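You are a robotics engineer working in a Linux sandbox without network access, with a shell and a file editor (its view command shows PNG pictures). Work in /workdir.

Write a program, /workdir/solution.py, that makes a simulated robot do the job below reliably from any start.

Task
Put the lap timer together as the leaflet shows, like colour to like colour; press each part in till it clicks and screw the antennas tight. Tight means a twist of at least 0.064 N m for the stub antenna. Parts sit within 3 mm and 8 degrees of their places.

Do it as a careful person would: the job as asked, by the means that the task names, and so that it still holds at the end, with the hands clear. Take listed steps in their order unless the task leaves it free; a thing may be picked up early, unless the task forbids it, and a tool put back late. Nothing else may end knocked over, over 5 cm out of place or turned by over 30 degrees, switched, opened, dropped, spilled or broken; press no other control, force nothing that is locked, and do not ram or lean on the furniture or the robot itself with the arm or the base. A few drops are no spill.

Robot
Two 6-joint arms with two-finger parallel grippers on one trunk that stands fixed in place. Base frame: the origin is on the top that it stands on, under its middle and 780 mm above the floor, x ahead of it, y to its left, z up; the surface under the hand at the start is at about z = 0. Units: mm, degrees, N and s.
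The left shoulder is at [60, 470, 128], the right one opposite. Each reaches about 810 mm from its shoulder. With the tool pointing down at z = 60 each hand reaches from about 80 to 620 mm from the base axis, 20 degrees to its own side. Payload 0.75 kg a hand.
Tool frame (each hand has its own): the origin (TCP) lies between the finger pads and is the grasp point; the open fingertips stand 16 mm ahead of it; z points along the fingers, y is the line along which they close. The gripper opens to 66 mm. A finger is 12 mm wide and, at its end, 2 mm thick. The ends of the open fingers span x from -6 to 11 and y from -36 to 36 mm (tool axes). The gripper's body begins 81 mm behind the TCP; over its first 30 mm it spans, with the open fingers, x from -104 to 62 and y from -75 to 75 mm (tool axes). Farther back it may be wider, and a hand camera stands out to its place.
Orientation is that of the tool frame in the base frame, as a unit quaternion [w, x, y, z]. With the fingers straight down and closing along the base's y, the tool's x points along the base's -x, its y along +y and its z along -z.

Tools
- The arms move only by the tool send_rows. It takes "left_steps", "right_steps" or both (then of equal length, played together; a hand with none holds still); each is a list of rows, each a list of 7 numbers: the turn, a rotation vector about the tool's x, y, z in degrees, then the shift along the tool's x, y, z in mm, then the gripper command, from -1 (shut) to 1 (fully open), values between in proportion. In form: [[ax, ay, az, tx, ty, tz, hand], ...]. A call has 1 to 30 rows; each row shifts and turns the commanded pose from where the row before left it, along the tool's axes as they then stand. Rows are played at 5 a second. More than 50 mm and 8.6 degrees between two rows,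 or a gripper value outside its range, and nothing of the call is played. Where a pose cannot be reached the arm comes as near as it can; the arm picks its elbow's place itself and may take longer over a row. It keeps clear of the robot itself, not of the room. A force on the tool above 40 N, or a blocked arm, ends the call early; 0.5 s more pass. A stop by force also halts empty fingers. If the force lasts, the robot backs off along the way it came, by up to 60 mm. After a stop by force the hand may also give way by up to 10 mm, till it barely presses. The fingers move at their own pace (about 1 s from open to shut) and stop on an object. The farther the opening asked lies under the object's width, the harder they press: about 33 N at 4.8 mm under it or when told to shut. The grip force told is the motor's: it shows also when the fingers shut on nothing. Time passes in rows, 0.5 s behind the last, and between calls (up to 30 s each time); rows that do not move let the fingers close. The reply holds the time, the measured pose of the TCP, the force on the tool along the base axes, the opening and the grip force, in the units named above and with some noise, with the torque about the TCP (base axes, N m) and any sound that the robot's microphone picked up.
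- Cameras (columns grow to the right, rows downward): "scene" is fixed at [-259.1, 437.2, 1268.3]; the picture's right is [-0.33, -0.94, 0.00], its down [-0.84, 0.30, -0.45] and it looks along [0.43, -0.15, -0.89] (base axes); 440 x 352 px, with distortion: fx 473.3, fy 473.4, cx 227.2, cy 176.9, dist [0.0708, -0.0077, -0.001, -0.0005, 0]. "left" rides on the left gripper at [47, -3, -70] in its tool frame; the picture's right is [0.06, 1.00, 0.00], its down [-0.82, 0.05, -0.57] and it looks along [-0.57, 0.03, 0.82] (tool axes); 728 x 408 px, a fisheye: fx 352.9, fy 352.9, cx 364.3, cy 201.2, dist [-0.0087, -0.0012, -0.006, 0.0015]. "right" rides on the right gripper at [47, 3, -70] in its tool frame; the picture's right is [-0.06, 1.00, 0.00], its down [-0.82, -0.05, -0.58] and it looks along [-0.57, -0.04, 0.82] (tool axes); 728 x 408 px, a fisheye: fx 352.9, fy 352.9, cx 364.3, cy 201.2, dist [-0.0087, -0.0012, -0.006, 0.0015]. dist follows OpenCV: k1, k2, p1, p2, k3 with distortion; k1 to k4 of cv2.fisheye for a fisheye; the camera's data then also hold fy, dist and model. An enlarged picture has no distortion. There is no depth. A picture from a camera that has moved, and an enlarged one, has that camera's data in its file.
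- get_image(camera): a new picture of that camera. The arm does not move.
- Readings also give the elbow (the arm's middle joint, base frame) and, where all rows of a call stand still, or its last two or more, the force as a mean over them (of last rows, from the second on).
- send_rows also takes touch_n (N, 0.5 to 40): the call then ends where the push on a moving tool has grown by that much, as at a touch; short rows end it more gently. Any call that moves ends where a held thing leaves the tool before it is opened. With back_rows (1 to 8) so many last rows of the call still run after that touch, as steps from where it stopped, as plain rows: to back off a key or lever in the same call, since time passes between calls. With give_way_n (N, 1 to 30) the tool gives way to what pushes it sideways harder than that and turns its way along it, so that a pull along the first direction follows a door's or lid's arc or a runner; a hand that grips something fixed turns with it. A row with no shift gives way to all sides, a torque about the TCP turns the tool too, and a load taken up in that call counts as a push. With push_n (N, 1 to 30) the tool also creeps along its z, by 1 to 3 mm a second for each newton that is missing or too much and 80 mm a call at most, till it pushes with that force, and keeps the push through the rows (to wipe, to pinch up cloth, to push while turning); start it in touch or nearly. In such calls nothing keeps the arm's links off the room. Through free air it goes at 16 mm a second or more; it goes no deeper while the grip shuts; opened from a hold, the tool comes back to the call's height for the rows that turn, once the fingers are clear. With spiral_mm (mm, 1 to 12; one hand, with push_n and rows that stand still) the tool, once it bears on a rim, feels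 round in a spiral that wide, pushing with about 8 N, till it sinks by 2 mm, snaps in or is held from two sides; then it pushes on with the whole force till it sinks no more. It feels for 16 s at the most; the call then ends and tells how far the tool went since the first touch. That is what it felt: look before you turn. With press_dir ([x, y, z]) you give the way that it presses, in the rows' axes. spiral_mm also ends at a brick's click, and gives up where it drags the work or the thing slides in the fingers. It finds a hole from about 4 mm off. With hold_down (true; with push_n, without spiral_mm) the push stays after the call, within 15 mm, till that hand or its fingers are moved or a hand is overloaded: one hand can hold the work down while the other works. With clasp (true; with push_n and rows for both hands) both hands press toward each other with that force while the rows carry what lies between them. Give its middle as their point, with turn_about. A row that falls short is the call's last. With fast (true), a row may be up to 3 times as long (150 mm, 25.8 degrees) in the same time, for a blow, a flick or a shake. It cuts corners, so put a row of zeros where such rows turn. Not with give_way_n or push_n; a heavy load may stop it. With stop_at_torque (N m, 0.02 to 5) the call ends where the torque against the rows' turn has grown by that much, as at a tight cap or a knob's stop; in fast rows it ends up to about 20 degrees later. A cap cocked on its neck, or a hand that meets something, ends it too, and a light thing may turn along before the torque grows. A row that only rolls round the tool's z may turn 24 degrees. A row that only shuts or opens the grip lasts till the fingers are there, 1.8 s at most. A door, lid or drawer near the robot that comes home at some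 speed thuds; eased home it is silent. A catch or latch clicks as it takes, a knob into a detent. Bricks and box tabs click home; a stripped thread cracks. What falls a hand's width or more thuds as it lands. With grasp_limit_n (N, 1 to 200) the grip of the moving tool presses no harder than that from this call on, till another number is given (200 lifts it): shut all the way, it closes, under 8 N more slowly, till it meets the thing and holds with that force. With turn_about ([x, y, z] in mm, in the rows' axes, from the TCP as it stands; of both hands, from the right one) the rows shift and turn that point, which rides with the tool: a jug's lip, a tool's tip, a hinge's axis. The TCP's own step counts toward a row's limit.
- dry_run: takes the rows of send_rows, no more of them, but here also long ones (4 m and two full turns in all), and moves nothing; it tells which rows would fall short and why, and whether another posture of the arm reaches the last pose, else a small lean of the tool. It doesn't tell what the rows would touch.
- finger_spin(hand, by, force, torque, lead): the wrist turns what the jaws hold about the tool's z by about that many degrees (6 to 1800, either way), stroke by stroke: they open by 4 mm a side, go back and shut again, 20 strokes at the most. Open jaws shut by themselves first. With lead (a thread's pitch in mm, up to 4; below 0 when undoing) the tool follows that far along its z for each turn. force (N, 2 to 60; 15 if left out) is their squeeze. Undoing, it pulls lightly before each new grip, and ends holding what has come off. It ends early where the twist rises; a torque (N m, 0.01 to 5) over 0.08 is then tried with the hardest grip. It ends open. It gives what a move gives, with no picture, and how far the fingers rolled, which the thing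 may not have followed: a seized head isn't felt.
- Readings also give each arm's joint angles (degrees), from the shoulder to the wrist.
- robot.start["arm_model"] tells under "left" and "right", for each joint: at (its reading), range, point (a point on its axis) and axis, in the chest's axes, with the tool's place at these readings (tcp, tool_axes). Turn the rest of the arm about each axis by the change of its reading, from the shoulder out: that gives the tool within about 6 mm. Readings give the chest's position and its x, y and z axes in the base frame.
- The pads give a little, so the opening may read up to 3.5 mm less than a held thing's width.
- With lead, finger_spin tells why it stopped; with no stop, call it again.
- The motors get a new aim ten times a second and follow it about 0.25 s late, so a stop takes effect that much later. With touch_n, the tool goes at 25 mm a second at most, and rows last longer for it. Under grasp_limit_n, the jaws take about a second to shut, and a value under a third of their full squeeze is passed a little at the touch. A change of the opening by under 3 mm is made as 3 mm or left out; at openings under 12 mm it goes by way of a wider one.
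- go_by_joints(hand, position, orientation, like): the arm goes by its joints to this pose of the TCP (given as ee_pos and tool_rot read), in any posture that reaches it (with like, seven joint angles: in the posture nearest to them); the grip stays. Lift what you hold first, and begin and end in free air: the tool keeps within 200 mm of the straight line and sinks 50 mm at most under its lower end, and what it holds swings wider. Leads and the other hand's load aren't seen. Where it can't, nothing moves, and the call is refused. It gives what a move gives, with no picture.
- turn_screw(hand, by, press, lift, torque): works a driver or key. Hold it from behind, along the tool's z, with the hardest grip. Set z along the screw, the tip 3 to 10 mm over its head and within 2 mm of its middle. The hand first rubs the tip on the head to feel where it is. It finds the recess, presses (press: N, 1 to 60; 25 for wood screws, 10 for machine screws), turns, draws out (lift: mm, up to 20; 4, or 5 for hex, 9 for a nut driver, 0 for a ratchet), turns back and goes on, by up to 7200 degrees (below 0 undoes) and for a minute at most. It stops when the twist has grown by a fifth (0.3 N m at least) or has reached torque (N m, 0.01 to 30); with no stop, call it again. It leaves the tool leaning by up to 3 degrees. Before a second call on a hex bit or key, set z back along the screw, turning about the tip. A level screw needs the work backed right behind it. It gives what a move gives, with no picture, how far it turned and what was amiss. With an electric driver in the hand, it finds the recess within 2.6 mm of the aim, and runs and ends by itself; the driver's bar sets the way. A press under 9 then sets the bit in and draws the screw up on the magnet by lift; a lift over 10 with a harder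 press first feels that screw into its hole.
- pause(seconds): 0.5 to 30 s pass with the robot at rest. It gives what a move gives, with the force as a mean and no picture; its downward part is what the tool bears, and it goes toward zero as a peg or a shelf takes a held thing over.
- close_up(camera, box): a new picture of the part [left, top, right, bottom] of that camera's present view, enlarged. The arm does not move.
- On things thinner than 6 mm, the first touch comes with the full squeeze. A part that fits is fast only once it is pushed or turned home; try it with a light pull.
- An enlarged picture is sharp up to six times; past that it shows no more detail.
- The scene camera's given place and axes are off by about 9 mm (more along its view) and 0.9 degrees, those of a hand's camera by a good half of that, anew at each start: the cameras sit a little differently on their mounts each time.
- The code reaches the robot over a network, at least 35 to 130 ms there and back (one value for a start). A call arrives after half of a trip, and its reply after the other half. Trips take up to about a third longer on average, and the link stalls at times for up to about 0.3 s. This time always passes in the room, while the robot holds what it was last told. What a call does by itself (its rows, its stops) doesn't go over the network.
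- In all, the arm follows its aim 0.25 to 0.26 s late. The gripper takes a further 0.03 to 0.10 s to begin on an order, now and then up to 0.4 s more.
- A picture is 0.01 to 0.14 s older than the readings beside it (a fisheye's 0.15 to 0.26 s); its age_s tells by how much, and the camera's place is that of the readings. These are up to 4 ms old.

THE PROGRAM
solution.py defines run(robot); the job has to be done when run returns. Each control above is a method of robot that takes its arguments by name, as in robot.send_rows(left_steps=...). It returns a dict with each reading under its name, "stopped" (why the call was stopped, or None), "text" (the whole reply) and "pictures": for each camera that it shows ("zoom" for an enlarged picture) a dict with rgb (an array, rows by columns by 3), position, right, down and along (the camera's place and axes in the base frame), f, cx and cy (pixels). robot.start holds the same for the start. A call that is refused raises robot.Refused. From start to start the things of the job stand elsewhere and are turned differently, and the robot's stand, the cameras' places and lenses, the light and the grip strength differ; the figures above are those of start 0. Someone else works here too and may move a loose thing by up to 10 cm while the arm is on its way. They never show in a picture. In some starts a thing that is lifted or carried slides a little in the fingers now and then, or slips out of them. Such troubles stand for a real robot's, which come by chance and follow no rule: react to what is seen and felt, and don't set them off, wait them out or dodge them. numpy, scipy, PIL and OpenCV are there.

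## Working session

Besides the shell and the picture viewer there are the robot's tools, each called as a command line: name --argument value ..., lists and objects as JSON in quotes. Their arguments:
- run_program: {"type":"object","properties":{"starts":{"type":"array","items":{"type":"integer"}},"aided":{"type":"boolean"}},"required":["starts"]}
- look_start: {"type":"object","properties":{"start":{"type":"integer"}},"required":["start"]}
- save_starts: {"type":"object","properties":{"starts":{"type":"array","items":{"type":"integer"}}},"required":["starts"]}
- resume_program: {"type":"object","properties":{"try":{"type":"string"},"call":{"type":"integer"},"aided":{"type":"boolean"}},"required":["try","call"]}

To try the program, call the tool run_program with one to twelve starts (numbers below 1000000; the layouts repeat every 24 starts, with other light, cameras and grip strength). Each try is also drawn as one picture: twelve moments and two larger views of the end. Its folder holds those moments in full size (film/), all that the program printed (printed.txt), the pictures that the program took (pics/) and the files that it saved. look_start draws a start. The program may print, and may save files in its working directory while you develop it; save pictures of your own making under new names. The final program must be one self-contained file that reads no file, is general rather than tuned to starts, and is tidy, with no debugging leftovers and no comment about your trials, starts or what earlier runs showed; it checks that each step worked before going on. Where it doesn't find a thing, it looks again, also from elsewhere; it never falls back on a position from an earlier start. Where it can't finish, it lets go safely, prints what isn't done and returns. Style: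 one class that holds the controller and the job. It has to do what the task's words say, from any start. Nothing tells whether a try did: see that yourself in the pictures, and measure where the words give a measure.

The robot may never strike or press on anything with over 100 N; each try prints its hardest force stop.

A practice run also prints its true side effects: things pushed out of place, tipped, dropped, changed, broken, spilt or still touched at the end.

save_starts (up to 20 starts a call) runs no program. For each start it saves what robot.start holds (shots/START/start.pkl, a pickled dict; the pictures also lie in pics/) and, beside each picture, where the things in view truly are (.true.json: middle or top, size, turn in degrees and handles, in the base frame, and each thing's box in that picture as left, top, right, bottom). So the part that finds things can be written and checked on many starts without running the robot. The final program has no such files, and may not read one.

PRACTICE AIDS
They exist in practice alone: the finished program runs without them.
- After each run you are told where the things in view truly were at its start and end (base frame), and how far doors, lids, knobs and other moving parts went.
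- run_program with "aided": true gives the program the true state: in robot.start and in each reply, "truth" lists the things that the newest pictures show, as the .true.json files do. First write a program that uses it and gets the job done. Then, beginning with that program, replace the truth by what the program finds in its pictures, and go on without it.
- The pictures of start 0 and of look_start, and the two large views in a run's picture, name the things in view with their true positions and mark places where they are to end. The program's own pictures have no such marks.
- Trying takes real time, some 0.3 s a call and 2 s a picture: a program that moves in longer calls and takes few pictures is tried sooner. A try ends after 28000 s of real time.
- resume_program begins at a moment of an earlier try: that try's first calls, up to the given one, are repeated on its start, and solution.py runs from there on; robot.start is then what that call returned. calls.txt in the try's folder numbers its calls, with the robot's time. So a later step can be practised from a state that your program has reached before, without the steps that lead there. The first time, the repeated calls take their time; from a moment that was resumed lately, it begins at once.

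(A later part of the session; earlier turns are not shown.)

```bash
cd /workdir/dev && cat p2_models.py
```

```text
# The hand and the things of the job

SLOTS = dict(red=57, yellow=19, green=-19, blue=-57)
RACK_SLOTS = dict(yellow=69, blue=23, red=-23, green=-69)
POSTS = ((66, 69), (22, 23), (-22, -23), (-66, -69))
HOLDERS = (39, -39)


def finger_solids(width):
    """The two fingers, in the tool's frame; only their ends count in a fit."""
    tip = [(x, y, 16) for x in (8.9, -1.1) for y in (-0.1, 1.6)]
    middle = [(x, y, -20) for x in (16, -14.1) for y in (3.5, 17.8)]
    root = [(x, y, z) for x in (24, -26) for y in (7, 29) for z in (-52, -73)]
    return [(np.array([(x, side * (width / 2 + y), z) for x, y, z in points]), "black", weight)
            for side in (-1, 1) for points, weight in ((tip + middle, 1), (middle + root, 0))]


@lru_cache
def hand_points(width):
    """Points on the whole hand, in the tool's frame."""
    body = (block(-2, 0, 66, 152, -110, -73), block(51, 0, 22, 44, -92, -70), block(-75, 0, 80, 44, -143, -97))
    return wireframe(shape(finger_solids(width) + [(points, "black", 0) for points in body]))


def thing(name, solids, key=None, rests=(((0, 0, 0), 360),), **details):
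    """A thing with its pose on what carries it (on; None is the desk).

    key is the colour, middle and area of a patch to spot it by; rests are the turns in which it can lie,
    each with the span of headings that look different; a round thing has an axis. A part is looked at from its
    stations and then goes in along its path; both count from the mouth of its seat, which lies by entry above the seat.
    """
    model = shape(solids)
    rests = [(lifted(frame(turn=turn), -apply(frame(turn=turn), model.points)[:, 2].min()), span) for turn, span in rests]
    usual = dict(name=name, model=model, key=key, rests=rests, pose=None, on=None, last_seen=None, cradle=None, tried=[],
                 axis=None, box=NEAR, stations=((0, 0, 30), (0, 0, 14), (0, 0, 7)), path=(frame((0, 0, 1.5)), frame((0, 0, -3.5))),
                 threaded=False, done=False)
    return SimpleNamespace(**{**usual, **details})


def grips(pinch, depth, yaw=0, pitches=(0, 12, -12, 24, -24, 35, -35, 45, -45), shifts=(0,), rolls=(0,), along=1.0):
    """Ways to pinch a part at a point: the tool's pose in the part's frame before and after the fingers shut."""
    def tool(flip, pitch, shift, roll):
        return frame(pinch, (0, 0, yaw + flip)) @ DOWN @ frame(turn=(roll, pitch, 0)) @ frame((-along, shift, -depth))
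    return [SimpleNamespace(open=tool(flip, pitch, shift, roll), shut=tool(flip, pitch, 0, 0), shift=shift,
                            cost=0.05 * pitch ** 2 + 0.05 * shift ** 2 + 0.3 * roll ** 2)
            for flip, pitch, shift, roll in product((0, 180), pitches, shifts, rolls)]


def timer_base():
    """The base has its origin on the desk under its middle, and x towards the antenna posts."""
    solids = [(block(0.5, 0, 148.6, 172, 3, 10, 5, 0.85), "grey", 0.3),
              (block(59.4, 0, 30.8, 172, 10, 26.8, 5, 0.85), "grey", 0.5),
              (block(-17.3, 0, 104, 163, 10, 12.9), "board", 0),
              (block(-14.6, 27, 10.1, 58.6, 12.9, 20.35, 0.4, 0.4), "white", 1),
              (block(-14.6, 19, 3.45, 36.5, 20.33, 20.37), "hole", 1),
              (block(-14.6, 47, 3.45, 12.5, 20.33, 20.37), "hole", 1),
              (lathe(-13.6, -51, [(10, 12.9), (10, 19.25)]), "white", 1),
              (lathe(-13.6, -51, [(4.35, 19.23), (4.35, 19.27)]), "hole", 1)]
    solids += [(block(x, 0, 3, 166, 10, 16.5), "grey", 0) for x in (-69.8, 35.2)]
    solids += [(block(-17.3, y, 108, 3, 10, 16.5), "grey", 0) for y in (-81.5, 81.5)]
    for colour, y in SLOTS.items():
        solids += [(block(18.4, y, 10.1, 24.5, 12.9, 20.35, 0.4, 0.4), colour, 1),
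                   (block(18.4, y, 3.48, 18.5, 20.33, 20.37), "hole", 1)]
    for y, _ in POSTS:
        solids += [(lathe(62.45, y, [(4.7, 26.8), (4.7, 28.45)], 12), "gold", 0.5),
                   (lathe(62.45, y, [(3, 28.45), (3, 35), (2, 36)], 12), "gold", 1)]
    for y in HOLDERS:
        solids += [(block(-51.5, y, 24.8, 71.8, 12.9, 14.55), "black", 0),
                   (block(-51.5, y - 34.5, 24.8, 2.8, 14.55, 28.65, 0.4, 0.4), "red", 1),
                   (block(-51.5, y + 34.5, 24.8, 2.8, 14.55, 28.65), "black", 0)]
        solids += [(block(-51.5, y + at, a, b, 14.55, 14.6), "white", 1)
                   for at, a, b in ((-13.85, 1.8, 8.5), (-13.85, 8.5, 1.8), (14.05, 1.8, 10))]
    base = thing("base", solids, ("blue", (18.4, SLOTS["blue"], 19), 300))
    base.rests = [(frame(), 360)]
    return base


def parts_rack():
    holes = [lathe(79.5, y, [(6.9, 13.98), (6.9, 14.02)]) for _, y in POSTS] + [block(-32, 42, 4, 54, 13.98, 14.02)]
    holes += [block(-79, y, 4, 19.3, 13.98, 14.02) for y in RACK_SLOTS.values()]
    return thing("rack", [(block(0, 0, 199.7, 189.8, 0, 14, 6, 0.8), "rack", 0.2)] + [(hole, "hole", 0.6) for hole in holes])


def leaflet():
    """The standing leaflet has its origin under the middle of its front foot."""
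    wedge = np.array([(x, y, z) for x, z in ((0, 0), (134, 265), (193, 0)) for y in (-210, 210)])
    return thing("leaflet", [(wedge, "white", 0)])


def wall():
    return thing("wall", [(block(100, 0, 200, 2400, 0, 900), "white", 0)])


def card(colour):
    """A receiver card; like the other upright parts, it has its origin at the end that goes in."""
    solids = [(np.vstack([block(0, 0, 8.7, 25.8, 31, 39, 1, 1), block(0, 0, 6.7, 23.8, 30, 31)]), colour, 1),
              (block(0, 0, 2.8, 25.7, 9, 30), colour, 1), (block(0, 0, 9, 19.6, 12.2, 29.4, 0.3, 0.3), "silver", 0.5),
              (block(0, 0, 2.8, 18, 0, 9), colour, 0.5)]
    return thing(f"{colour} card", solids, (colour, (0, 0, 35), 300), [((0, 90, 0), 360), ((90, 0, 0), 360)],
                 turns=[spin(0), spin(180)], grips=grips((0, 0, 35), 8), size=26, opening=42,
                 seat=frame((18.4, SLOTS[colour], 11.35)), entry=9, push=18, cradle=frame((-79, RACK_SLOTS[colour], 5)))


def processor():
    solids = [(block(0, 0, 2.8, 57.7, 9, 37.7), "pcb", 1), (block(-2.9, 11, 5.75, 25.9, 12, 34.5), "black", 0.5),
              (block(-2, -16.1, 4, 15.5, 22, 34), "silver", 0.5),
              (block(0, -8, 2.8, 36, 0, 9), "gold", 0), (block(0, 20, 2.8, 12, 0, 9), "gold", 0)]
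    return thing("processor", solids, ("pcb", (0, 0, 24), 1000), [((0, 90, 0), 360), ((0, -90, 0), 360)],
                 turns=[spin(0)], grips=grips((0, 0, 32), 9), size=58, opening=66,
                 seat=frame((-14.6, 27, 11.35)), entry=9, push=20, cradle=frame((-32, 42, 5)))


def beeper():
    solids = [(lathe(0, 0, [(11, 9), (11, 21.5), (10.5, 22)]), "black", 1), (lathe(0, 0, [(4, 0), (4, 9)]), "black", 0.3)]
    return thing("beeper", solids, ("black", (0, 0, 15), 520), [((0, 0, 0), 1), ((0, 90, 0), 360)], axis=2,
                 turns=[spin(a) for a in range(0, 360, 15)], grips=grips((0, 0, 16), 10), size=22, opening=42,
                 seat=frame((-13.6, -51, 10.25)), entry=9, push=20)


def cell(y):
    """A cell has its origin in its middle, and its red end towards -y. It is slid in aslant, against the black plate."""
    solids = moved([(lathe(0, 0, [(9, -22.3), (9, 31.8), (8.3, 32.5)]), "purple", 1),
                    (lathe(0, 0, [(8.2, -32.5), (9.1, -31.6), (9.1, -22.3)]), "red", 1)], frame(turn=(-90, 0, 0)))
    path = [frame((0, along, height), (tilt, 0, 0)) for along, height, tilt in ((-2.5, 4, -7), (-2.5, -1, -7), (2.2, -1, -7), (1.8, -6, 0))]
    return thing("cell", solids, ("purple", (0, 4.5, 0), 1000), axis=1, path=path,
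                 turns=[frame(turn=(0, a, 0)) for a in range(-32, 33, 8)], grips=grips((0, 0, 0), 11, 90), size=18,
                 opening=40, seat=frame((-51.5, y, 23.55)), entry=14, push=26)


def hood():
    """The hood hides the base from the camera, so it is first held to one side. It goes on corner first."""
    solids = [(block(0, 0, 114, 172, 0, 46.5, 4.2, 1.8), "cream", 1), (block(0, 0, 15, 63.4, 46.5, 64, 2.8, 1.8), "orange", 1)]
    solids += [(block(0, side * y, 58.5, 1.9, 46.48, 46.52), "hole", 1) for side in (-1, 1) for y in range(48, 73, 6)]
    ways = grips((0, 0, 57), 9, 90, (0, 10, -10), (0, 10, -10, 19, -19), (0, 7, -7))
    path = [frame((out, out, height), (2, -3, 0)) for out, height in ((-2.5, 8), (-2.5, 1.2), (1.8, 1.2))] + [frame((1, 1, -4.5))]
    return thing("hood", solids, ("orange", (0, 0, 60), 1300), [((0, 0, 0), 180)], box=WIDE,
                 stations=((-85, 0, 52), (-2, 0, 50), (-2, 0, 22), (-3, 0, 7)), path=path,
                 turns=[spin(0), spin(180)], grips=ways, size=16, opening=40, seat=frame((-17.3, 0, 10.5)), entry=6, push=28)


def antenna(y, rack_y):
    solids = [(lathe(0, 0, [(4.95, 34), (8.05, 38.5), (8.05, 65.8), (6.07, 70)]), "black", 1),
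              (lathe(0, 0, [(5.25, 11.3), (4.95, 34)]), "black", 1), (lathe(0, 0, [(6.4, 0), (6.4, 10.8)]), "brass", 1),
              (lathe(0, 0, [(6.4, 10.8), (6.1, 11.3)]), "gold", 0.5)]
    return thing("antenna", solids, ("black", (0, 0, 46), 700), [((0, 90, 0), 360), ((0, 0, 0), 1)], axis=2,
                 turns=[spin(a) for a in range(0, 360, 15)], grips=grips((0, 0, 60), 8, along=0), size=16,
                 opening=34, seat=frame((62.45, y, 28.2)), entry=7.8, threaded=True, cradle=frame((79.5, rack_y, 4.5)))
```

```bash
cd /workdir/dev && sed -n 1,370p p3_job.py
```

```text
# The job

JOINTS = [0, 1, 3, 4, 5, 6]
FRICTION = np.array([0.13, 0.45, 0.3, 0.1, 0.15, 0.08])
AIMS = ((0, 0), (0, 0), (0.6, 0), (-0.6, 0), (0, 0.6), (0, -0.6), (1.2, 0), (-1.2, 0))
PINCH = frame((0, 0, 9))
SLIDES = ((0.93, (0, 3, 6, 9), (0,), (0,)), (0.72, (-4, 0, 4, 8), (-4, 4), (0,)), (0.55, (-6, 0, 7), range(-96, 97, 12), (25,)))
PARKED = frame((300, -420, 260)) @ DOWN
SURVEY = [frame(spot, (0, tilt, 0)) @ DOWN for spot, tilt in (((370, 400, 260), 10), ((220, 170, 250), 15),
                                                              ((350, 90, 260), 10), ((410, 130, 260), -15))]


class LapTimerJob:
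    """Controls the left arm and does the job. A step that goes wrong raises RuntimeError and is tried again."""

    def __init__(self, robot):
        self.robot, start = robot, robot.start
        self.arm = start["arm_model"]["left"]
        joints = np.array(self.arm["point"] + [self.arm["tcp"]])
        self.shoulder = joints[1] + start["chest position"]
        self.links = norm(np.diff(joints[[1, 3, 5, 7]], axis=0), axis=1)
        self.held, self.hold, self.grip, self.slack, self.clicked = None, None, 1.0, np.zeros(6), False
        self.take_readings(start)
        self.nominal_mount = self.mount = inv(self.read) @ camera_pose(start["pictures"]["left"])
        self.lean, self.rise, self.levels, self.gain = np.zeros(3), 0.0, [], None

        self.base, self.rack, self.hood = timer_base(), parts_rack(), hood()
        self.antennas = [antenna(*post) for post in POSTS]
        self.parts = [*map(card, SLOTS), processor(), beeper(), *map(cell, HOLDERS), self.hood, *self.antennas]
        for part in self.parts:
            if part.cradle is not None:
                part.on, part.pose = self.rack, part.cradle
        self.hand = SimpleNamespace()
        foot = [(lathe(*self.shoulder[:2], [(r, 0), (r, top)], 8), "black", 0) for r, top in ((110, 20), (70, 130))]
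        self.room = [thing("robot", foot + [(lathe(0, 0, [(70, 0), (70, 600)], 8), "grey", 0)], pose=frame())]

    # The arm

    def take_readings(self, reply):
        self.reply, self.width = reply, reply["left_width"]
        self.read = self.reading("left")

    def reading(self, side):
        turn = Rotation.from_quat(np.roll(self.reply[side + "_tool_rot"], -1))
        return frame(self.reply[side + "_ee_pos"], turn.as_matrix())

    def bearing(self, pose):
        return np.degrees(np.arctan2(pose[1, 3] - self.shoulder[1], pose[0, 3] - self.shoulder[0]))

    def levelled(self, pose, sign=1):
        """A pose as read, corrected for the lean and height that the pictures showed; sign -1 is the way back."""
        lean = frame(turn=sign * apply(spin(self.bearing(pose)), self.lean))
        return frame(pose[:3, 3] + sign * self.rise * UP, (lean @ pose)[:3, :3])

    @property
    def tool(self):
        return self.levelled(self.read)

    def jacobian(self):
        chain, columns = frame(self.reply["chest position"]), []
        for j in JOINTS:
            axis, point = np.array(self.arm["axis"][j]), np.array(self.arm["point"][j])
            now = chain[:3, :3] @ axis
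            columns.append(np.r_[np.radians(np.cross(now, self.read[:3, 3] - apply(chain, point))), now])
            turn = self.reply["left_joint angles"][j] - self.arm["at"][j]
            chain = chain @ frame(point) @ frame(turn=axis * turn) @ frame(-point)
        return np.array(columns).T

    def line(self, start, goal, step):
        """Poses along a straight line, with the wrist turned the way that stays inside its range."""
        ends = [np.r_[p[:3, 3], plumb(-p[:3, 2]), wrap(heading(p @ DOWN) - self.bearing(p))] for p in (start, goal)]
        count = max(1, int(np.ceil(norm(ends[1][:3] - ends[0][:3]) / step)))
        while True:
            poses = np.array([frame(v[:3], v[3:6]) @ spin(v[6] + self.bearing(frame(v[:3]))) @ DOWN
                              for v in np.linspace(*ends, count + 1)])
            turn = np.degrees(Rotation.from_matrix((inv(poses[:-1]) @ poses[1:])[:, :3, :3]).magnitude()).max()
            if turn < 8.5:
                return poses
            count = int(count * turn / 8.5) + 1

    def rows(self, poses):
        steps = [twist(inv(a) @ b).tolist() for a, b in zip(poses, poses[1:])]
        return [step[3:] + step[:3] + [self.grip] for step in steps]

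    def still(self, count):
        return [[0.0] * 6 + [self.grip]] * count

    def send(self, rows, **options):
        """Play rows; tells whether they all ran."""
        for first in range(0, len(rows), 30):
            self.take_readings(self.robot.send_rows(left_steps=rows[first:first + 30], **options))
            self.clicked = self.clicked or "snap" in self.reply["text"]
            if self.reply["stopped"]:
                self.slack[:] = 0
                return False
        return True

    def move(self, goal, step=40, hold=1, touching=False):
        """Go straight to a pose. On short ways each joint is first sent on by as much as friction holds it back."""
        start, goal, jacobian = self.read, self.levelled(goal, -1), self.jacobian()
        turns = np.linalg.solve(jacobian, gap(goal, start))
        way = np.clip(turns * np.maximum(norm(jacobian[:3], axis=0), 0.6) / 0.8, -1, 1) * (np.abs(turns).max() < 15)
        lead = np.abs(way) * (np.sign(way) * FRICTION - self.slack)
        begin, end = (shifted(pose, jacobian @ lead) for pose in (start, goal))
        ran = self.send(self.rows([start, *self.line(begin, end, step)]) + self.still(hold))
        self.check_grip()
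        if not ran:
            raise RuntimeError("the arm met something on its way")
        turns, left = (np.linalg.solve(self.jacobian(), gap(goal, pose)) for pose in (start, self.read))
        self.slack = self.slack + lead + left
        if not touching:
            followed = np.sign(turns) * (turns - left) > 0.08
            self.slack = np.where(followed, np.sign(turns) * FRICTION, np.clip(self.slack, -FRICTION, FRICTION))

    def settle(self, goal, within):
        """Creep up to a pose till the readings agree with it."""
        for _ in range(6):
            self.move(goal, 8)
            if norm(gap(goal, self.tool)[:3] * (1, 1, 0.5)) < within:
                break

    def set_grip(self, width, force=200):
        self.grip = float(np.clip(width / 33 - 1, -1, 1))
        self.send(self.still(3), grasp_limit_n=force)

    def check_grip(self):
        part = self.held
        if part and self.reply["stopped"]:
            self.send(self.still(4))
        if part and self.width < part.size - 6:
            self.lose(part)
            raise RuntimeError(f"the {part.name} slipped out of the fingers")

    def park_right_arm(self):
        start = self.reading("right")
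        way = gap(PARKED, start)
        count = 1 + int(max(norm(way[:3]) / 45, norm(way[3:]) / 8))
        poses = [shifted(start, change) for change in np.linspace(0, way, count + 1)]
        self.take_readings(self.robot.send_rows(right_steps=self.rows(poses)[:30]))

    # What is where

    def pose_of(self, item):
        if item.on is None:
            return item.pose
        carrier = self.tool if item.on is self.hand else item.on.pose
        return None if carrier is None else carrier @ item.pose

    def put(self, item, pose, on=None):
        item.on = on
        item.pose = pose if on is None else inv(self.tool if on is self.hand else on.pose) @ pose
        self.held = next((part for part in self.parts if part.on is self.hand), None)

    def lose(self, item):
        item.last_seen = self.pose_of(item)
        self.put(item, None)

    def load(self, holder):
        return [part for part in self.parts if part.on is holder]

    def whole(self, item):
        """The model of a thing together with the parts that it holds."""
        load = [solid for part in self.load(item) for solid in moved(part.model.solids, part.pose)]
        return shape(item.model.solids + load) if load else item.model

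    def known(self, *but):
        items = [self.base, self.rack, *self.parts, *self.room]
        return [item for item in items if not any(item is other for other in but) and self.pose_of(item) is not None]

    # Keeping clear

    def posture(self, poses):
        """The elbow's and the wrist's place for tool poses, and a cost for nearing the ends of the joints' ranges."""
        upper, fore, hand = self.links
        wrist = poses[:, :3, 3] - hand * poses[:, :3, 2]
        reach = wrist - self.shoulder
        span = norm(reach, axis=1)
        sink = angle(reach, UP) - np.degrees(np.arccos(np.clip((upper ** 2 + span ** 2 - fore ** 2) / (2 * upper * span), -1, 1)))
        radians = np.radians(sink)[:, None]
        elbow = self.shoulder + upper * (unit(reach * (1, 1, 0)) * np.sin(radians) + UP * np.cos(radians))
        bend = angle(wrist - elbow, poses[:, :3, 2])
        roll = angle(np.cross(wrist - elbow, poses[:, :3, 2]), poses[:, :3, 1])
        beyond = [span - upper - fore + 12, 3 * (sink - 75), 25 - bend, 3 * (bend - 118), 0.4 * (roll - 145),
                  0.5 * (205 - norm(wrist[:, :2], axis=1))]
        return elbow, wrist, (np.maximum(beyond, 0) ** 2).sum(0) + 2e-4 * roll ** 2

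    def crowding(self, poses, width, room, load=(), but=(), sag=0.0):
        """A cost for each tool pose: the arm, the hand or its load comes closer to something than room, or strains."""
        poses = np.array(poses)
        hand = hand_points(round(width))
        points = np.vstack([hand, np.reshape(load, (-1, 3))])
        elbow, wrist, cost = self.posture(poses)
        points = np.einsum("nij,pj->npi", poses[:, :3, :3], points) + poses[:, None, :3, 3]
        points = np.concatenate([np.linspace(elbow, wrist, 6, axis=1), points], 1) - sag * UP
        margins = np.r_[90, [45] * 5, np.clip(-0.1 * hand[:, 2], 0, 8), np.zeros(len(load))] + room
        cost = cost + np.maximum(margins - 2 - points[..., 2], 0).max(1) ** 2
        for item in self.known(self.held, *but):
            own = apply(inv(self.pose_of(item)), points)
            doubt = 12 if item.name in ("leaflet", "wall") else 0
            low, high = item.model.points.min(0), item.model.points.max(0)
            pose_index, point_index = np.nonzero(np.maximum(low - own, own - high).max(2) < margins + doubt)
            sides = own[pose_index, point_index] @ item.model.planes[:, :3].T + item.model.planes[:, 3]
            distance = np.maximum.reduceat(sides, item.model.first, axis=1).min(1)
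            intrusion = np.zeros(len(poses))
            np.maximum.at(intrusion, pose_index, margins[point_index] + doubt - distance)
            cost += intrusion ** 2
        return cost

    def burden(self):
        return apply(self.held.pose, wireframe(self.held.model)) if self.held else ()

    def travel(self, goal):
        """Go up, across and down to a pose, by the lowest way that keeps clear of everything known if the arm sags."""
        def raised(pose, height):
            return lifted(pose, max(0.0, height - pose[2, 3]))

        start, width, load = self.tool, max(self.width, 33 * (self.grip + 1)), self.burden()
        middle = frame((270, 250, 0), (0, 0, heading(goal @ DOWN))) @ DOWN
        sag, best = min(18, 0.2 * norm(gap(goal, start))), None
        for detour, height in product(([], [middle]), range(60, 261, 20)):
            stops = [raised(pose, height) for pose in (start, *detour, goal)]
            poses = np.vstack([self.line(a, b, 20) for a, b in zip(stops, stops[1:])])
            cost = norm(self.crowding(poses, width, 22, load, sag=sag)) + 0.1 * height + 30 * len(detour)
            if best is None or cost < best[0]:
                best = cost, stops
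            if best[0] < 0.1 * height + 10:
                break
        for stop in best[1]:
            if min(norm(gap(stop, self.tool)), norm(gap(stop, goal))) > 4:
                self.move(stop, hold=0)
        self.move(goal, hold=2)
        self.recall_level()

    # Seeing

    def look(self, box=NEAR):
        picture = self.robot.close_up(camera="left", box=box)["pictures"]["zoom"]
        if self.gain is None:
            self.gain = white_balance(picture["rgb"])
        view = make_view(picture, self.gain)
        self.read = camera_pose(picture) @ inv(self.nominal_mount)
        view.camera, view.fingers = self.tool @ self.mount, shape(finger_solids(self.width))
        return view

    def calibrate_mount(self):
        """Find out how the camera sits on the hand, from the fingers in its picture."""
        view, spread = self.look(), np.diag(np.square([5, 5, 5, 0.3, 0.3, 0.3]))
        tries = [fit(view, view.fingers, inv(self.nominal_mount @ frame((0, 0, depth))), spread, search=70)
                 for depth in range(-12, 13, 4)]
        found = fit(view, view.fingers, max(tries, key=lambda t: t.score).pose, spread)
        self.mount = inv(found.pose)
        return found.score > 0.75

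    def backdrop(self, view, item):
        others = self.known(item, *self.load(item))
        return [(view.fingers, inv(self.mount))] + [(o.model, inv(view.camera) @ self.pose_of(o)) for o in others]

    def refit(self, view, part, pose, spread, search):
        """Fit a part near a pose in the base frame; a round part keeps its turn about its axis."""
        free = np.where(np.arange(-3, 3) == part.axis, 0.01, 1)
        found = fit(view, part.model, inv(view.camera) @ pose, spread * np.outer(free, free), self.backdrop(view, part), search)
        found.pose = view.camera @ found.pose
        return found

    def recall_level(self):
        """Take the lean and height last seen from about this pose; gives how many degrees that may be off."""
        def distance(level):
            return norm(level[0][:3, 3] - self.read[:3, 3]) + 0.6 * angle(level[0][:3, 0], self.read[:3, 0])

        if not self.levels:
            return 4.0
        level = min(reversed(self.levels), key=lambda level: distance(level) // 60)
        self.lean, self.rise = level[1:]
        return 0.4 + 0.008 * distance(level)

    def level_on(self, view, holder, seen):
        """Take the pose in which the camera sees the base or the rack. They stand level, which levels the readings."""
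        self.lean = self.lean - apply(spin(-self.bearing(self.read)), plumb((self.tool @ self.mount @ seen)[:3, 2]))
        self.rise -= (self.tool @ self.mount @ seen)[2, 3]
        self.levels.append((self.read, self.lean, self.rise))
        view.camera = self.tool @ self.mount
        pose = view.camera @ seen
        holder.pose = frame((*pose[:2, 3], 0), (0, 0, heading(pose)))

    def locate(self, view, holder, search):
        """Refresh the pose of the base or the rack; gives how well the picture agrees, 1 where it hardly shows them."""
        def refit(doubt, shift, search, height=0):
            spread = leeway(holder.pose, frame(self.tool[:3, 3]), doubt * np.array([0, 0, 2, 1, 1, 0]))
            spread += leeway(holder.pose, holder.pose, (shift, shift, 0.1, 0.05, 0.05, shift / 3))
            return fit(view, model, inv(view.camera) @ lifted(holder.pose, height), spread, backdrop, search)

        doubt = self.recall_level()
        view.camera = self.tool @ self.mount
        model, backdrop = self.whole(holder), self.backdrop(view, holder)
        found = refit(doubt, 15 if search else 2, search)
        if found.count < 50:
            return 1.0
        if found.score < 0.6:
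            others = [refit(doubt + 1.5, 15, search, height) for height in (-7, 0, 7)] if search else [refit(doubt, 5, 30)]
            found = max([found, *others], key=lambda f: (f.score - 0.08 * (f is not found)) * (f.count >= 50))
        if found.score > 0.4:
            self.level_on(view, holder, found.pose)
        return found.score

    def confirm(self, view, holder, search):
        """Refresh the pose of the base or the rack; tells whether it still stands about where it stood."""
        score = self.locate(view, holder, search)
        if score < (0.55 if search else 0.4):
            better, pose = self.seek(view, holder)
            if better > max(0.6, score + 0.1):
                if norm(gap(pose, holder.pose)) > 35:
                    return False
                self.level_on(view, holder, inv(view.camera) @ pose)
                return True
        return score > (0.4 if search else 0.25)

    def guesses(self, view, item):
        """Poses that would put a thing's key patch on a patch of that colour that nothing known accounts for."""
        keys = [item.key] if item.key else []
        keys += [(part.key[0], apply(part.pose, part.key[1]), part.key[2]) for part in self.load(item)]
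        eye, others = view.camera[:3, 3], self.known(item, *self.load(item))
        for colour, point, area in [key for key in keys if key[0] != "black"][::-1][:4] or keys[-1:]:
            taken = [apply(self.pose_of(o), o.key[1]) - eye for o in others if o.key and o.key[0] == colour]
            for middle, pixels in zip(*blobs(view, colour)):
                ray = rays_of(view, middle)
                way = view.camera[:3, :3] @ ray
                if way[2] > -0.3 or any(norm(np.cross(way, spot)) < 16 for spot in taken):
                    continue
                heights = {o.name: eye[2] + way[2] * cast(o.model, inv(view.camera) @ self.pose_of(o), ray[None])[0][0]
                           for o in others}
                floor = max(0.0, *(heights.pop(name, 0.0) for name in ("base", "rack", "hood")))
                size = pixels * ((floor - eye[2]) / way[2] / view.f) ** 2 * ray[2] ** 3 / area
                if max(heights.get(o.name, 0) for o in self.room) > 25 or not 0.2 < size < 3:
                    continue
                poses = [lifted(spin(yaw) @ rest, floor) for rest, span in item.rests for yaw in range(0, span, 12)]
                spots = [apply(pose, point) for pose in poses]
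                yield [frame(eye + way * (spot[2] - eye[2]) / way[2] - spot) @ pose for pose, spot in zip(poses, spots)]

    def seek(self, view, item):
        """Search a whole picture for a thing; gives the best score and pose."""
        def refine(pose, others, spans):
            spread = leeway(pose, frame(pose[:3, 3]), (8, 8, 4, 3, 3, 6))
            return fit(view, model, inv(view.camera) @ pose, spread, others, spans=spans)

        model, backdrop, best = self.whole(item), self.backdrop(view, item), (0.0, None)
        for poses in self.guesses(view, item):
            rough = [refine(pose, backdrop[:1], (int(view.f / 25), 4)) for pose in poses]
            for found in sorted(rough, key=lambda f: -f.score * f.count ** 0.5)[:2]:
                found = refine(view.camera @ found.pose, backdrop, (12, 8, 5, 3, 3, 3))
                pose = view.camera @ found.pose
                score = found.score * min(1.0, found.count / (0.6 * len(outline(view, model, found.pose, ()).points) + 10))
                if item.last_seen is not None:
                    score -= min(0.1, 0.001 * norm(pose[:3, 3] - item.last_seen[:3, 3]))
                if score > best[0]:
                    best = score, pose
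            if best[0] > 0.7 and self.load(item):
                break
        return best

    def spot(self, view, item, least=0.6):
        score, pose = self.seek(view, item)
        if score < least:
            return False
        if item is self.base or item is self.rack:
            self.level_on(view, item, inv(view.camera) @ pose)
            self.locate(view, item, 0)
        else:
            self.put(item, pose)
```

```bash
cd /workdir/dev && sed -n 370,730p p3_job.py
```

```text
            self.put(item, pose)
        return True

    def add_pale_face(self, views, item, pale, wood, xs, ys, yaws):
        """Place a wall or the leaflet where its probe points best fall on pale and on wooden parts of the pictures."""
        probes, signs = np.array(pale + wood, float), np.r_[np.ones(len(pale)), -np.ones(len(wood))]
        spots, maps, scores = np.array(list(product(xs, ys, [0]))), [paleness(view) for view in views], []
        for yaw in yaws:
            points = spots[:, None] + apply(spin(yaw), probes)
            scores.append(sum(sample(image, project(view, apply(inv(view.camera), points)), cv2.BORDER_CONSTANT) @ signs
                              for view, image in zip(views, maps)))
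        turn, spot = np.unravel_index(np.argmax(scores), np.shape(scores))
        item.pose = frame(spots[spot], (0, 0, yaws[turn]))
        self.room.append(item)

    def map_room(self, views):
        offsets, along = (5, 12, 25), range(-300, 301, 30)
        face, desk = [(0, y, z) for y in along for z in offsets], [(-x, y, 0) for y in along for x in offsets]
        self.add_pale_face(views, wall(), face, desk, [350], range(580, 900, 3), range(86, 95))
        face = [(0.506 * z, y, z) for y in np.linspace(-205, 205, 11) for z in (3, 9, 30)]
        desk = [(-x, y, 0) for y in np.linspace(-205, 205, 11) for x in (4, 10, 18)]
        for side, z, offset in product((-1, 1), (4, 25, 50), (5, 14)):
            face.append((0.506 * z, side * (210 - offset), z))
            desk.append((0.506 * z, side * (210 + offset), z))
        self.add_pale_face(views, leaflet(), face, desk, range(340, 600, 5), range(0, 480, 8), range(-24, 25, 2))

    def overview(self):
        """A wide picture, levelled on the base and the rack where it shows them."""
        view = self.look(WIDE)
        for holder in (self.base, self.rack):
            if holder.pose is None:
                self.spot(view, holder)
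            else:
                self.locate(view, holder, 25)
        return view

    def survey(self):
        views, calibrated = [], False
        for pose in SURVEY:
            self.move(pose)
            calibrated = calibrated or self.calibrate_mount()
            views.append(self.overview())
        self.map_room(views)
        for part in self.parts:
            if part.pose is None:
                score, pose = max((self.seek(view, part) for view in views), key=lambda result: result[0])
                if score > 0.55:
                    self.put(part, pose)

    def find(self, item):
        """Look for a thing around the place where it was last seen, then all over the desk."""
        last = item.last_seen
        places = [] if last is None else [(*last[:2, 3], yaw) for yaw in (0, 70, -70)]
        places += [(x, y, 0) for x, y in ((300, 290), (200, 160), (300, 30), (450, 60), (400, 230), (300, 460), (190, 300))]
        if not self.held:
            self.grip = 1.0
        for x, y, yaw in places:
            poses = [backed(frame((x, y, 0), (a, b, 0)) @ spin(yaw + turn) @ DOWN, 200)
                     for a, b, turn in product((0, -15, 15, 30), (0, -15, 15, -30, 30), (0, -35))]
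            slant = [0.01 * angle(pose[:3, 2], -UP) ** 2 for pose in poses]
            self.travel(poses[np.argmin(self.crowding(poses, 66, 18, self.burden()) + slant)])
            view = self.overview()
            if item.pose is not None or self.spot(view, item):
                return
        raise RuntimeError(f"the {item.name} was not found")

    # Taking parts

    def strain(self, part, tools, width):
        """A cost for each tool pose at a part or its place: lack of room there and on the way in, and slant."""
        slant = angle(np.array(tools)[:, :3, 2], -UP)
        costs = [self.crowding([backed(tool, back) for tool in tools], width, 5, but=[part]) for back in (0, 45)]
        return costs[0] + 0.3 * costs[1] + 0.03 * slant ** 2 + np.where(slant > 56, np.inf, 0)

    def choose_grip(self, part):
        """The grip that best suits both the place where a part lies and the place where it goes."""
        pose, choices = self.pose_of(part), []
        for grip in part.grips:
            opening = min(66, part.opening + 2 * abs(grip.shift))
            tools = [pose @ turn @ grip.open for turn in part.turns]
            costs = self.strain(part, tools, opening) + [60 * sum(norm(gap(t, old)) < 15 for old in part.tried) for t in tools]
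            placing = self.strain(part, [self.base.pose @ part.seat @ turn @ grip.shut for turn in part.turns], part.size + 5)
            tool = inv(pose) @ tools[costs.argmin()]
            choices.append(SimpleNamespace(cost=costs.min() + placing.min() + grip.cost, opening=opening, open=tool,
                                           shut=tool @ inv(grip.open) @ grip.shut))
        best = min(choices, key=lambda choice: choice.cost)
        if best.cost > 3000:
            self.lose(part)
            raise RuntimeError(f"the {part.name} lies so that it cannot be gripped")
        return best

    def sight(self, part, search):
        """Take a close look at a part that is about to be gripped. In a hole it may have come to lean."""
        def refit(pose, deviations, search):
            return self.refit(view, part, pose, leeway(pose, frame(apply(pose, part.key[1])), deviations), search)

        view, holder = self.look(), part.on
        steady = holder is not None and self.confirm(view, holder, search)
        pose, loose = self.pose_of(part), np.array([10, 10, 4, 4, 4, 8]) * (1 if search > 25 else 0.4)
        found = refit(pose, (1.5, 1.5, 1, 0.7, 0.7, 2), 0) if steady else refit(pose, loose, search)
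        if found.score < 0.7 and holder is not None:
            leans = [shifted(pose, np.r_[0, 0, 0, a, b, 0]) for a, b in product((-14, 0, 14), repeat=2)]
            other = max((refit(lean, loose, search) for lean in leans), key=lambda f: f.score * f.count ** 0.5)
            if other.score > max(0.6, found.score + 0.15):
                found, steady = other, steady and holder is self.base
        if found.score < 0.45:
            self.lose(part if steady or holder is None else holder)
            raise RuntimeError(f"the {part.name} is not where it was")
        self.put(part, found.pose, holder if steady or holder is self.base else None)

    def reach_round(self, part, grip):
        """Bring the open fingers round a part, by sight; gives the shift and turn that they are still off by."""
        self.move(backed(self.pose_of(part) @ grip, 24), 12)
        self.sight(part, 20)
        self.move(backed(self.pose_of(part) @ grip, 5), 12)
        for _ in range(3):
            self.settle(self.pose_of(part) @ grip, 0.8)
            self.sight(part, 20)
            miss = twist(inv(self.tool) @ self.pose_of(part) @ grip)
            if norm(miss[:3]) < 1.5:
                break
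        part.tried.append(self.pose_of(part) @ grip)
        if norm(miss[:3]) > 3.5:
            raise RuntimeError(f"the hand did not get to the {part.name}")
        return miss

    def pick(self, part):
        grip = self.choose_grip(part)
        self.grip = grip.opening / 33 - 1
        self.travel(backed(self.pose_of(part) @ grip.open, 55 if part.on else 85))
        if part.on is None:
            self.lose(part)
            if not self.spot(self.look(), part, 0.55):
                raise RuntimeError(f"the {part.name} is not where it was")
            grip = self.choose_grip(part)
            self.grip = grip.opening / 33 - 1
            self.travel(backed(part.pose @ grip.open, 55))
        self.sight(part, 70)
        miss = self.reach_round(part, grip.open)
        self.set_grip(0)
        if abs(self.width + 1.3 - part.size) > 3:
            self.set_grip(grip.opening)
            raise RuntimeError(f"the fingers missed the {part.name}")
        self.hold = frame((miss[0], 0, miss[2]), (0, miss[4], 0)) @ inv(grip.shut)
        self.put(part, self.tool @ self.hold, self.hand)
        self.move(lifted(self.tool, 25), 8, 0)

    def check_hold(self, view):
        """Measure how the part sits in the fingers. A slide is believed where it fits the picture clearly better."""
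        def refit(drop, swing, search, deviations=(2, 0.7, 2, 1.5, 5, 2)):
            hold = PINCH @ frame((0, 0, drop), (0, swing, 0)) @ inv(PINCH) @ self.hold
            return self.refit(view, part, self.tool @ hold, leeway(hold, PINCH, deviations), search)

        part = self.held
        found = refit(0, 0, 0, (0.5, 0.3, 0.5, 0.6, 0.7, 0.6))
        if found.count < 40:
            part.pose = self.hold
            return True
        best = found
        for enough, *starts in SLIDES:
            if best.score < enough:
                best = max([best, *(refit(*start) for start in product(*starts))], key=lambda f: f.score * f.count)
        drop = apply(inv(self.tool) @ best.pose @ inv(self.hold), PINCH[:3, 3])[2] - PINCH[2, 3]
        if best.score > 0.5 and best.score * best.count > (1.06 if drop > 2 else 1.25) * found.score * found.count:
            found, self.hold = best, inv(self.tool) @ best.pose
        if found.score > 0.35:
            self.put(part, found.pose, self.hand)
        return found.score > 0.35

    def let_go(self, part):
        self.set_grip(part.size + 6)
        self.move(backed(self.tool, 20), 8, 0)
        self.move(backed(self.tool, 30))

    def set_down(self):
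        """Lay the held part on a free spot of the desk."""
        part = self.held
        radius = norm(apply(inv(PINCH) @ part.pose, part.model.points), axis=1).max()
        ring = np.vstack([lathe(0, 0, [(r, 10)], 12) for r in np.linspace(0, radius + 10, 4)])
        tools = [frame((x, y, 30)) @ DOWN for x, y in product(range(190, 420, 20), range(60, 560, 20))]
        costs = self.crowding(tools, 66, 10, ring) + [0.01 * norm(gap(tool, self.tool)[:2]) for tool in tools]
        self.travel(lifted(tools[costs.argmin()], min(radius, 70)))
        self.send(self.rows(self.line(self.read, lifted(self.read, 19 - self.tool[2, 3]), 6)), touch_n=4)
        self.lose(part)
        self.let_go(part)

    # Fitting parts

    def mouth(self):
        return self.base.pose @ lifted(self.held.seat, self.held.entry)

    def over(self, turn, step):
        """The tool's pose that holds the part, turned as it will sit, a step away from the mouth of its seat."""
        return self.mouth() @ step @ turn @ inv(self.held.pose)

    def gauge(self, search):
        """Look at the held part and the base together; gives the part's offset from the mouth of its seat."""
        part = self.held
        view = self.look(part.box)
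        if not self.confirm(view, self.base, search):
            self.lose(self.base)
            raise RuntimeError("the base is not where it was")
        if not self.check_hold(view):
            self.set_down()
            raise RuntimeError(f"the {part.name} has shifted in the fingers")
        return (inv(self.mouth()) @ self.pose_of(part))[:3, 3]

    def line_up(self, part):
        """Bring the held part close over its seat; gives the turn in which it will sit."""
        costs = self.strain(part, [self.over(turn, frame()) for turn in part.turns], part.size + 5)
        if costs.min() > 2000:
            self.set_down()
            raise RuntimeError(f"the {part.name} cannot be fitted as it is held")
        turn = part.turns[costs.argmin()]
        self.travel(self.over(turn, frame(part.stations[0])))
        self.gauge(80)
        for station in part.stations[1:]:
            self.settle(self.over(turn, frame(station)), 2)
            self.gauge(0)
        return turn

    def enter(self, part, turn):
        """Lower the held part lightly into the mouth of its seat; where it lands on the rim, lift it and aim anew."""
        for x, y in AIMS:
            first, *others = [self.over(turn, frame((x, y, 0)) @ step) for step in part.path]
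            self.settle(first, 0.45)
            for pose in others:
                self.move(pose, 1.5, touching=True)
            miss = self.gauge(0)
            if -2 < miss[2] < -0.4 and norm(miss[:2]) < 1.2:
                self.move(lifted(self.tool, -3), 1.5, touching=True)
                miss = self.gauge(0)
            elif miss[2] < -2 and norm(miss[:2]) > 2:
                self.move(self.over(turn, part.path[-1]), 1.5, touching=True)
                miss = self.gauge(0)
            if miss[2] < -2 and norm(miss[:2]) < 2.5:
                return
        self.move(lifted(self.tool, 15), 5)
        raise RuntimeError(f"the {part.name} did not go into its place")

    def push(self, force):
        """Press downward with a force. The soft arm yields outward under load, so the press is aimed a little inward."""
        way = -UP - 0.3 * apply(spin(self.bearing(self.read)), (1, 0, 0))
        self.send([[0.0, 0.0, 0.0, *(1.2 * way @ self.tool[:3, :3]).tolist(), self.grip]] * 30, touch_n=force)
        self.check_grip()

    def check_seat(self, part):
        """Look at a part that the hand has left on the base; gives how far it is from its seat."""
        view = self.look(part.box)
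        self.locate(view, self.base, 20)
        pose = self.pose_of(part)
        found = self.refit(view, part, pose, leeway(pose, pose, (0.4, 0.4, 1, 2, 2, 2)), 12)
        if found.score > 0.5:
            self.put(part, found.pose, self.base)
        return norm(part.pose[:3, 3] - part.seat[:3, 3])

    def press_in(self, part):
        turn = self.line_up(part)
        self.clicked = False
        self.enter(part, turn)
        for force in (part.push, 30):
            if not self.clicked:
                self.push(force)
        if not self.clicked:
            self.move(lifted(self.tool, part.entry + 10), 5)
            raise RuntimeError(f"the {part.name} did not click")
        self.put(part, self.base.pose @ part.seat @ turn, self.base)
        part.done = True
        self.let_go(part)
        self.check_seat(part)

    def set_on_post(self, part):
        """Set an antenna on its post and start it on the thread."""
        turn = self.line_up(part)
        self.enter(part, turn)
        self.push(4)
        row = [*(-8 * part.pose[:3, 2]).tolist(), 0.0, 0.0, 0.0, self.grip]
        self.send([row] * 6, turn_about=part.pose[:3, 3].tolist(), stop_at_torque=0.06)
        self.put(part, lifted(self.base.pose @ part.seat @ turn, 2.5), self.base)
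        self.let_go(part)

    def roll(self, degrees, step, **options):
        """Turn the hand about its own axis; gives how far it turned."""
        count, before = int(abs(degrees) / step) + 1, self.reply["left_joint angles"][6]
        self.send([[0.0, 0.0, degrees / count, 0.0, 0.0, 0.0, self.grip]] * count, **options)
        return before - self.reply["left_joint angles"][6]

    def stroke(self, part, span, step, force, torque):
        """Take a new grip on an antenna and turn it; gives how far, and whether the twist rose to the torque."""
        self.roll(self.reply["left_joint angles"][6] - span / 2, 23)
        self.set_grip(0, force)
        if abs(self.width + 1 - part.size) > 4:
            self.set_grip(part.opening)
            self.lose(part)
            raise RuntimeError("the antenna left its post")
        turned = self.roll(span, step, stop_at_torque=torque)
        stiff = "torque" in (self.reply["stopped"] or "")
        self.set_grip(part.size + 9)
        return turned, stiff

    def screw_tight(self, part):
        grip = inv(part.pose) @ frame(part.pose[:3, 3], (0, 0, self.bearing(self.pose_of(part)))) @ part.grips[0].shut
        self.grip = (part.size + 9) / 33 - 1
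        self.travel(backed(self.pose_of(part) @ grip, 40))
        self.sight(part, 30)
        self.reach_round(part, grip)
        total, tight = 0, False
        while not tight and total < 2000:
            turned, stiff = self.stroke(part, 220, 12, 18, 0.05)
            total += turned
            tight = stiff and self.stroke(part, 40, 2, 28, 0.09)[1]
        self.put(part, self.base.pose @ part.seat, self.base)
        self.let_go(part)
        if not tight or self.check_seat(part) > 2.5:
            raise RuntimeError("the antenna did not come tight")
        part.done = True

    # The whole job

    def install(self, part):
        for holder in (self.base, part.on):
            if holder is not None and holder is not self.hand and holder.pose is None:
                self.find(holder)
        if part.pose is None:
            self.find(part)
        if part.on is not self.base:
            if self.held is not part:
                self.pick(part)
            self.set_on_post(part) if part.threaded else self.press_in(part)
        if part.threaded:
            self.screw_tight(part)

    def withdraw(self):
        if self.held:
            self.set_down()
        self.travel(SURVEY[0])

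    def attempt(self, step, *arguments):
        """Try a step; where it goes wrong, say so and take the empty hand out of the way."""
        try:
            step(*arguments)
            return True
        except (RuntimeError, self.robot.Refused) as trouble:
            print(f"Trouble: {trouble}.")
            if not self.held and self.tool[2, 3] < 150:
                self.send(self.rows(self.line(self.read, backed(self.read, 45), 12)))
            return False

    def run(self):
        self.park_right_arm()
        if any(self.attempt(self.survey) for _ in range(2)):
            for part in self.parts:
                if not any(self.attempt(self.install, part) or part.done for _ in range(6)):
                    break
        any(self.attempt(self.withdraw) for _ in range(2))
        left = [part.name for part in self.parts if not part.done]
        print("Not fitted: " + ", ".join(left) + "." if left else "The lap timer is put together.")
```

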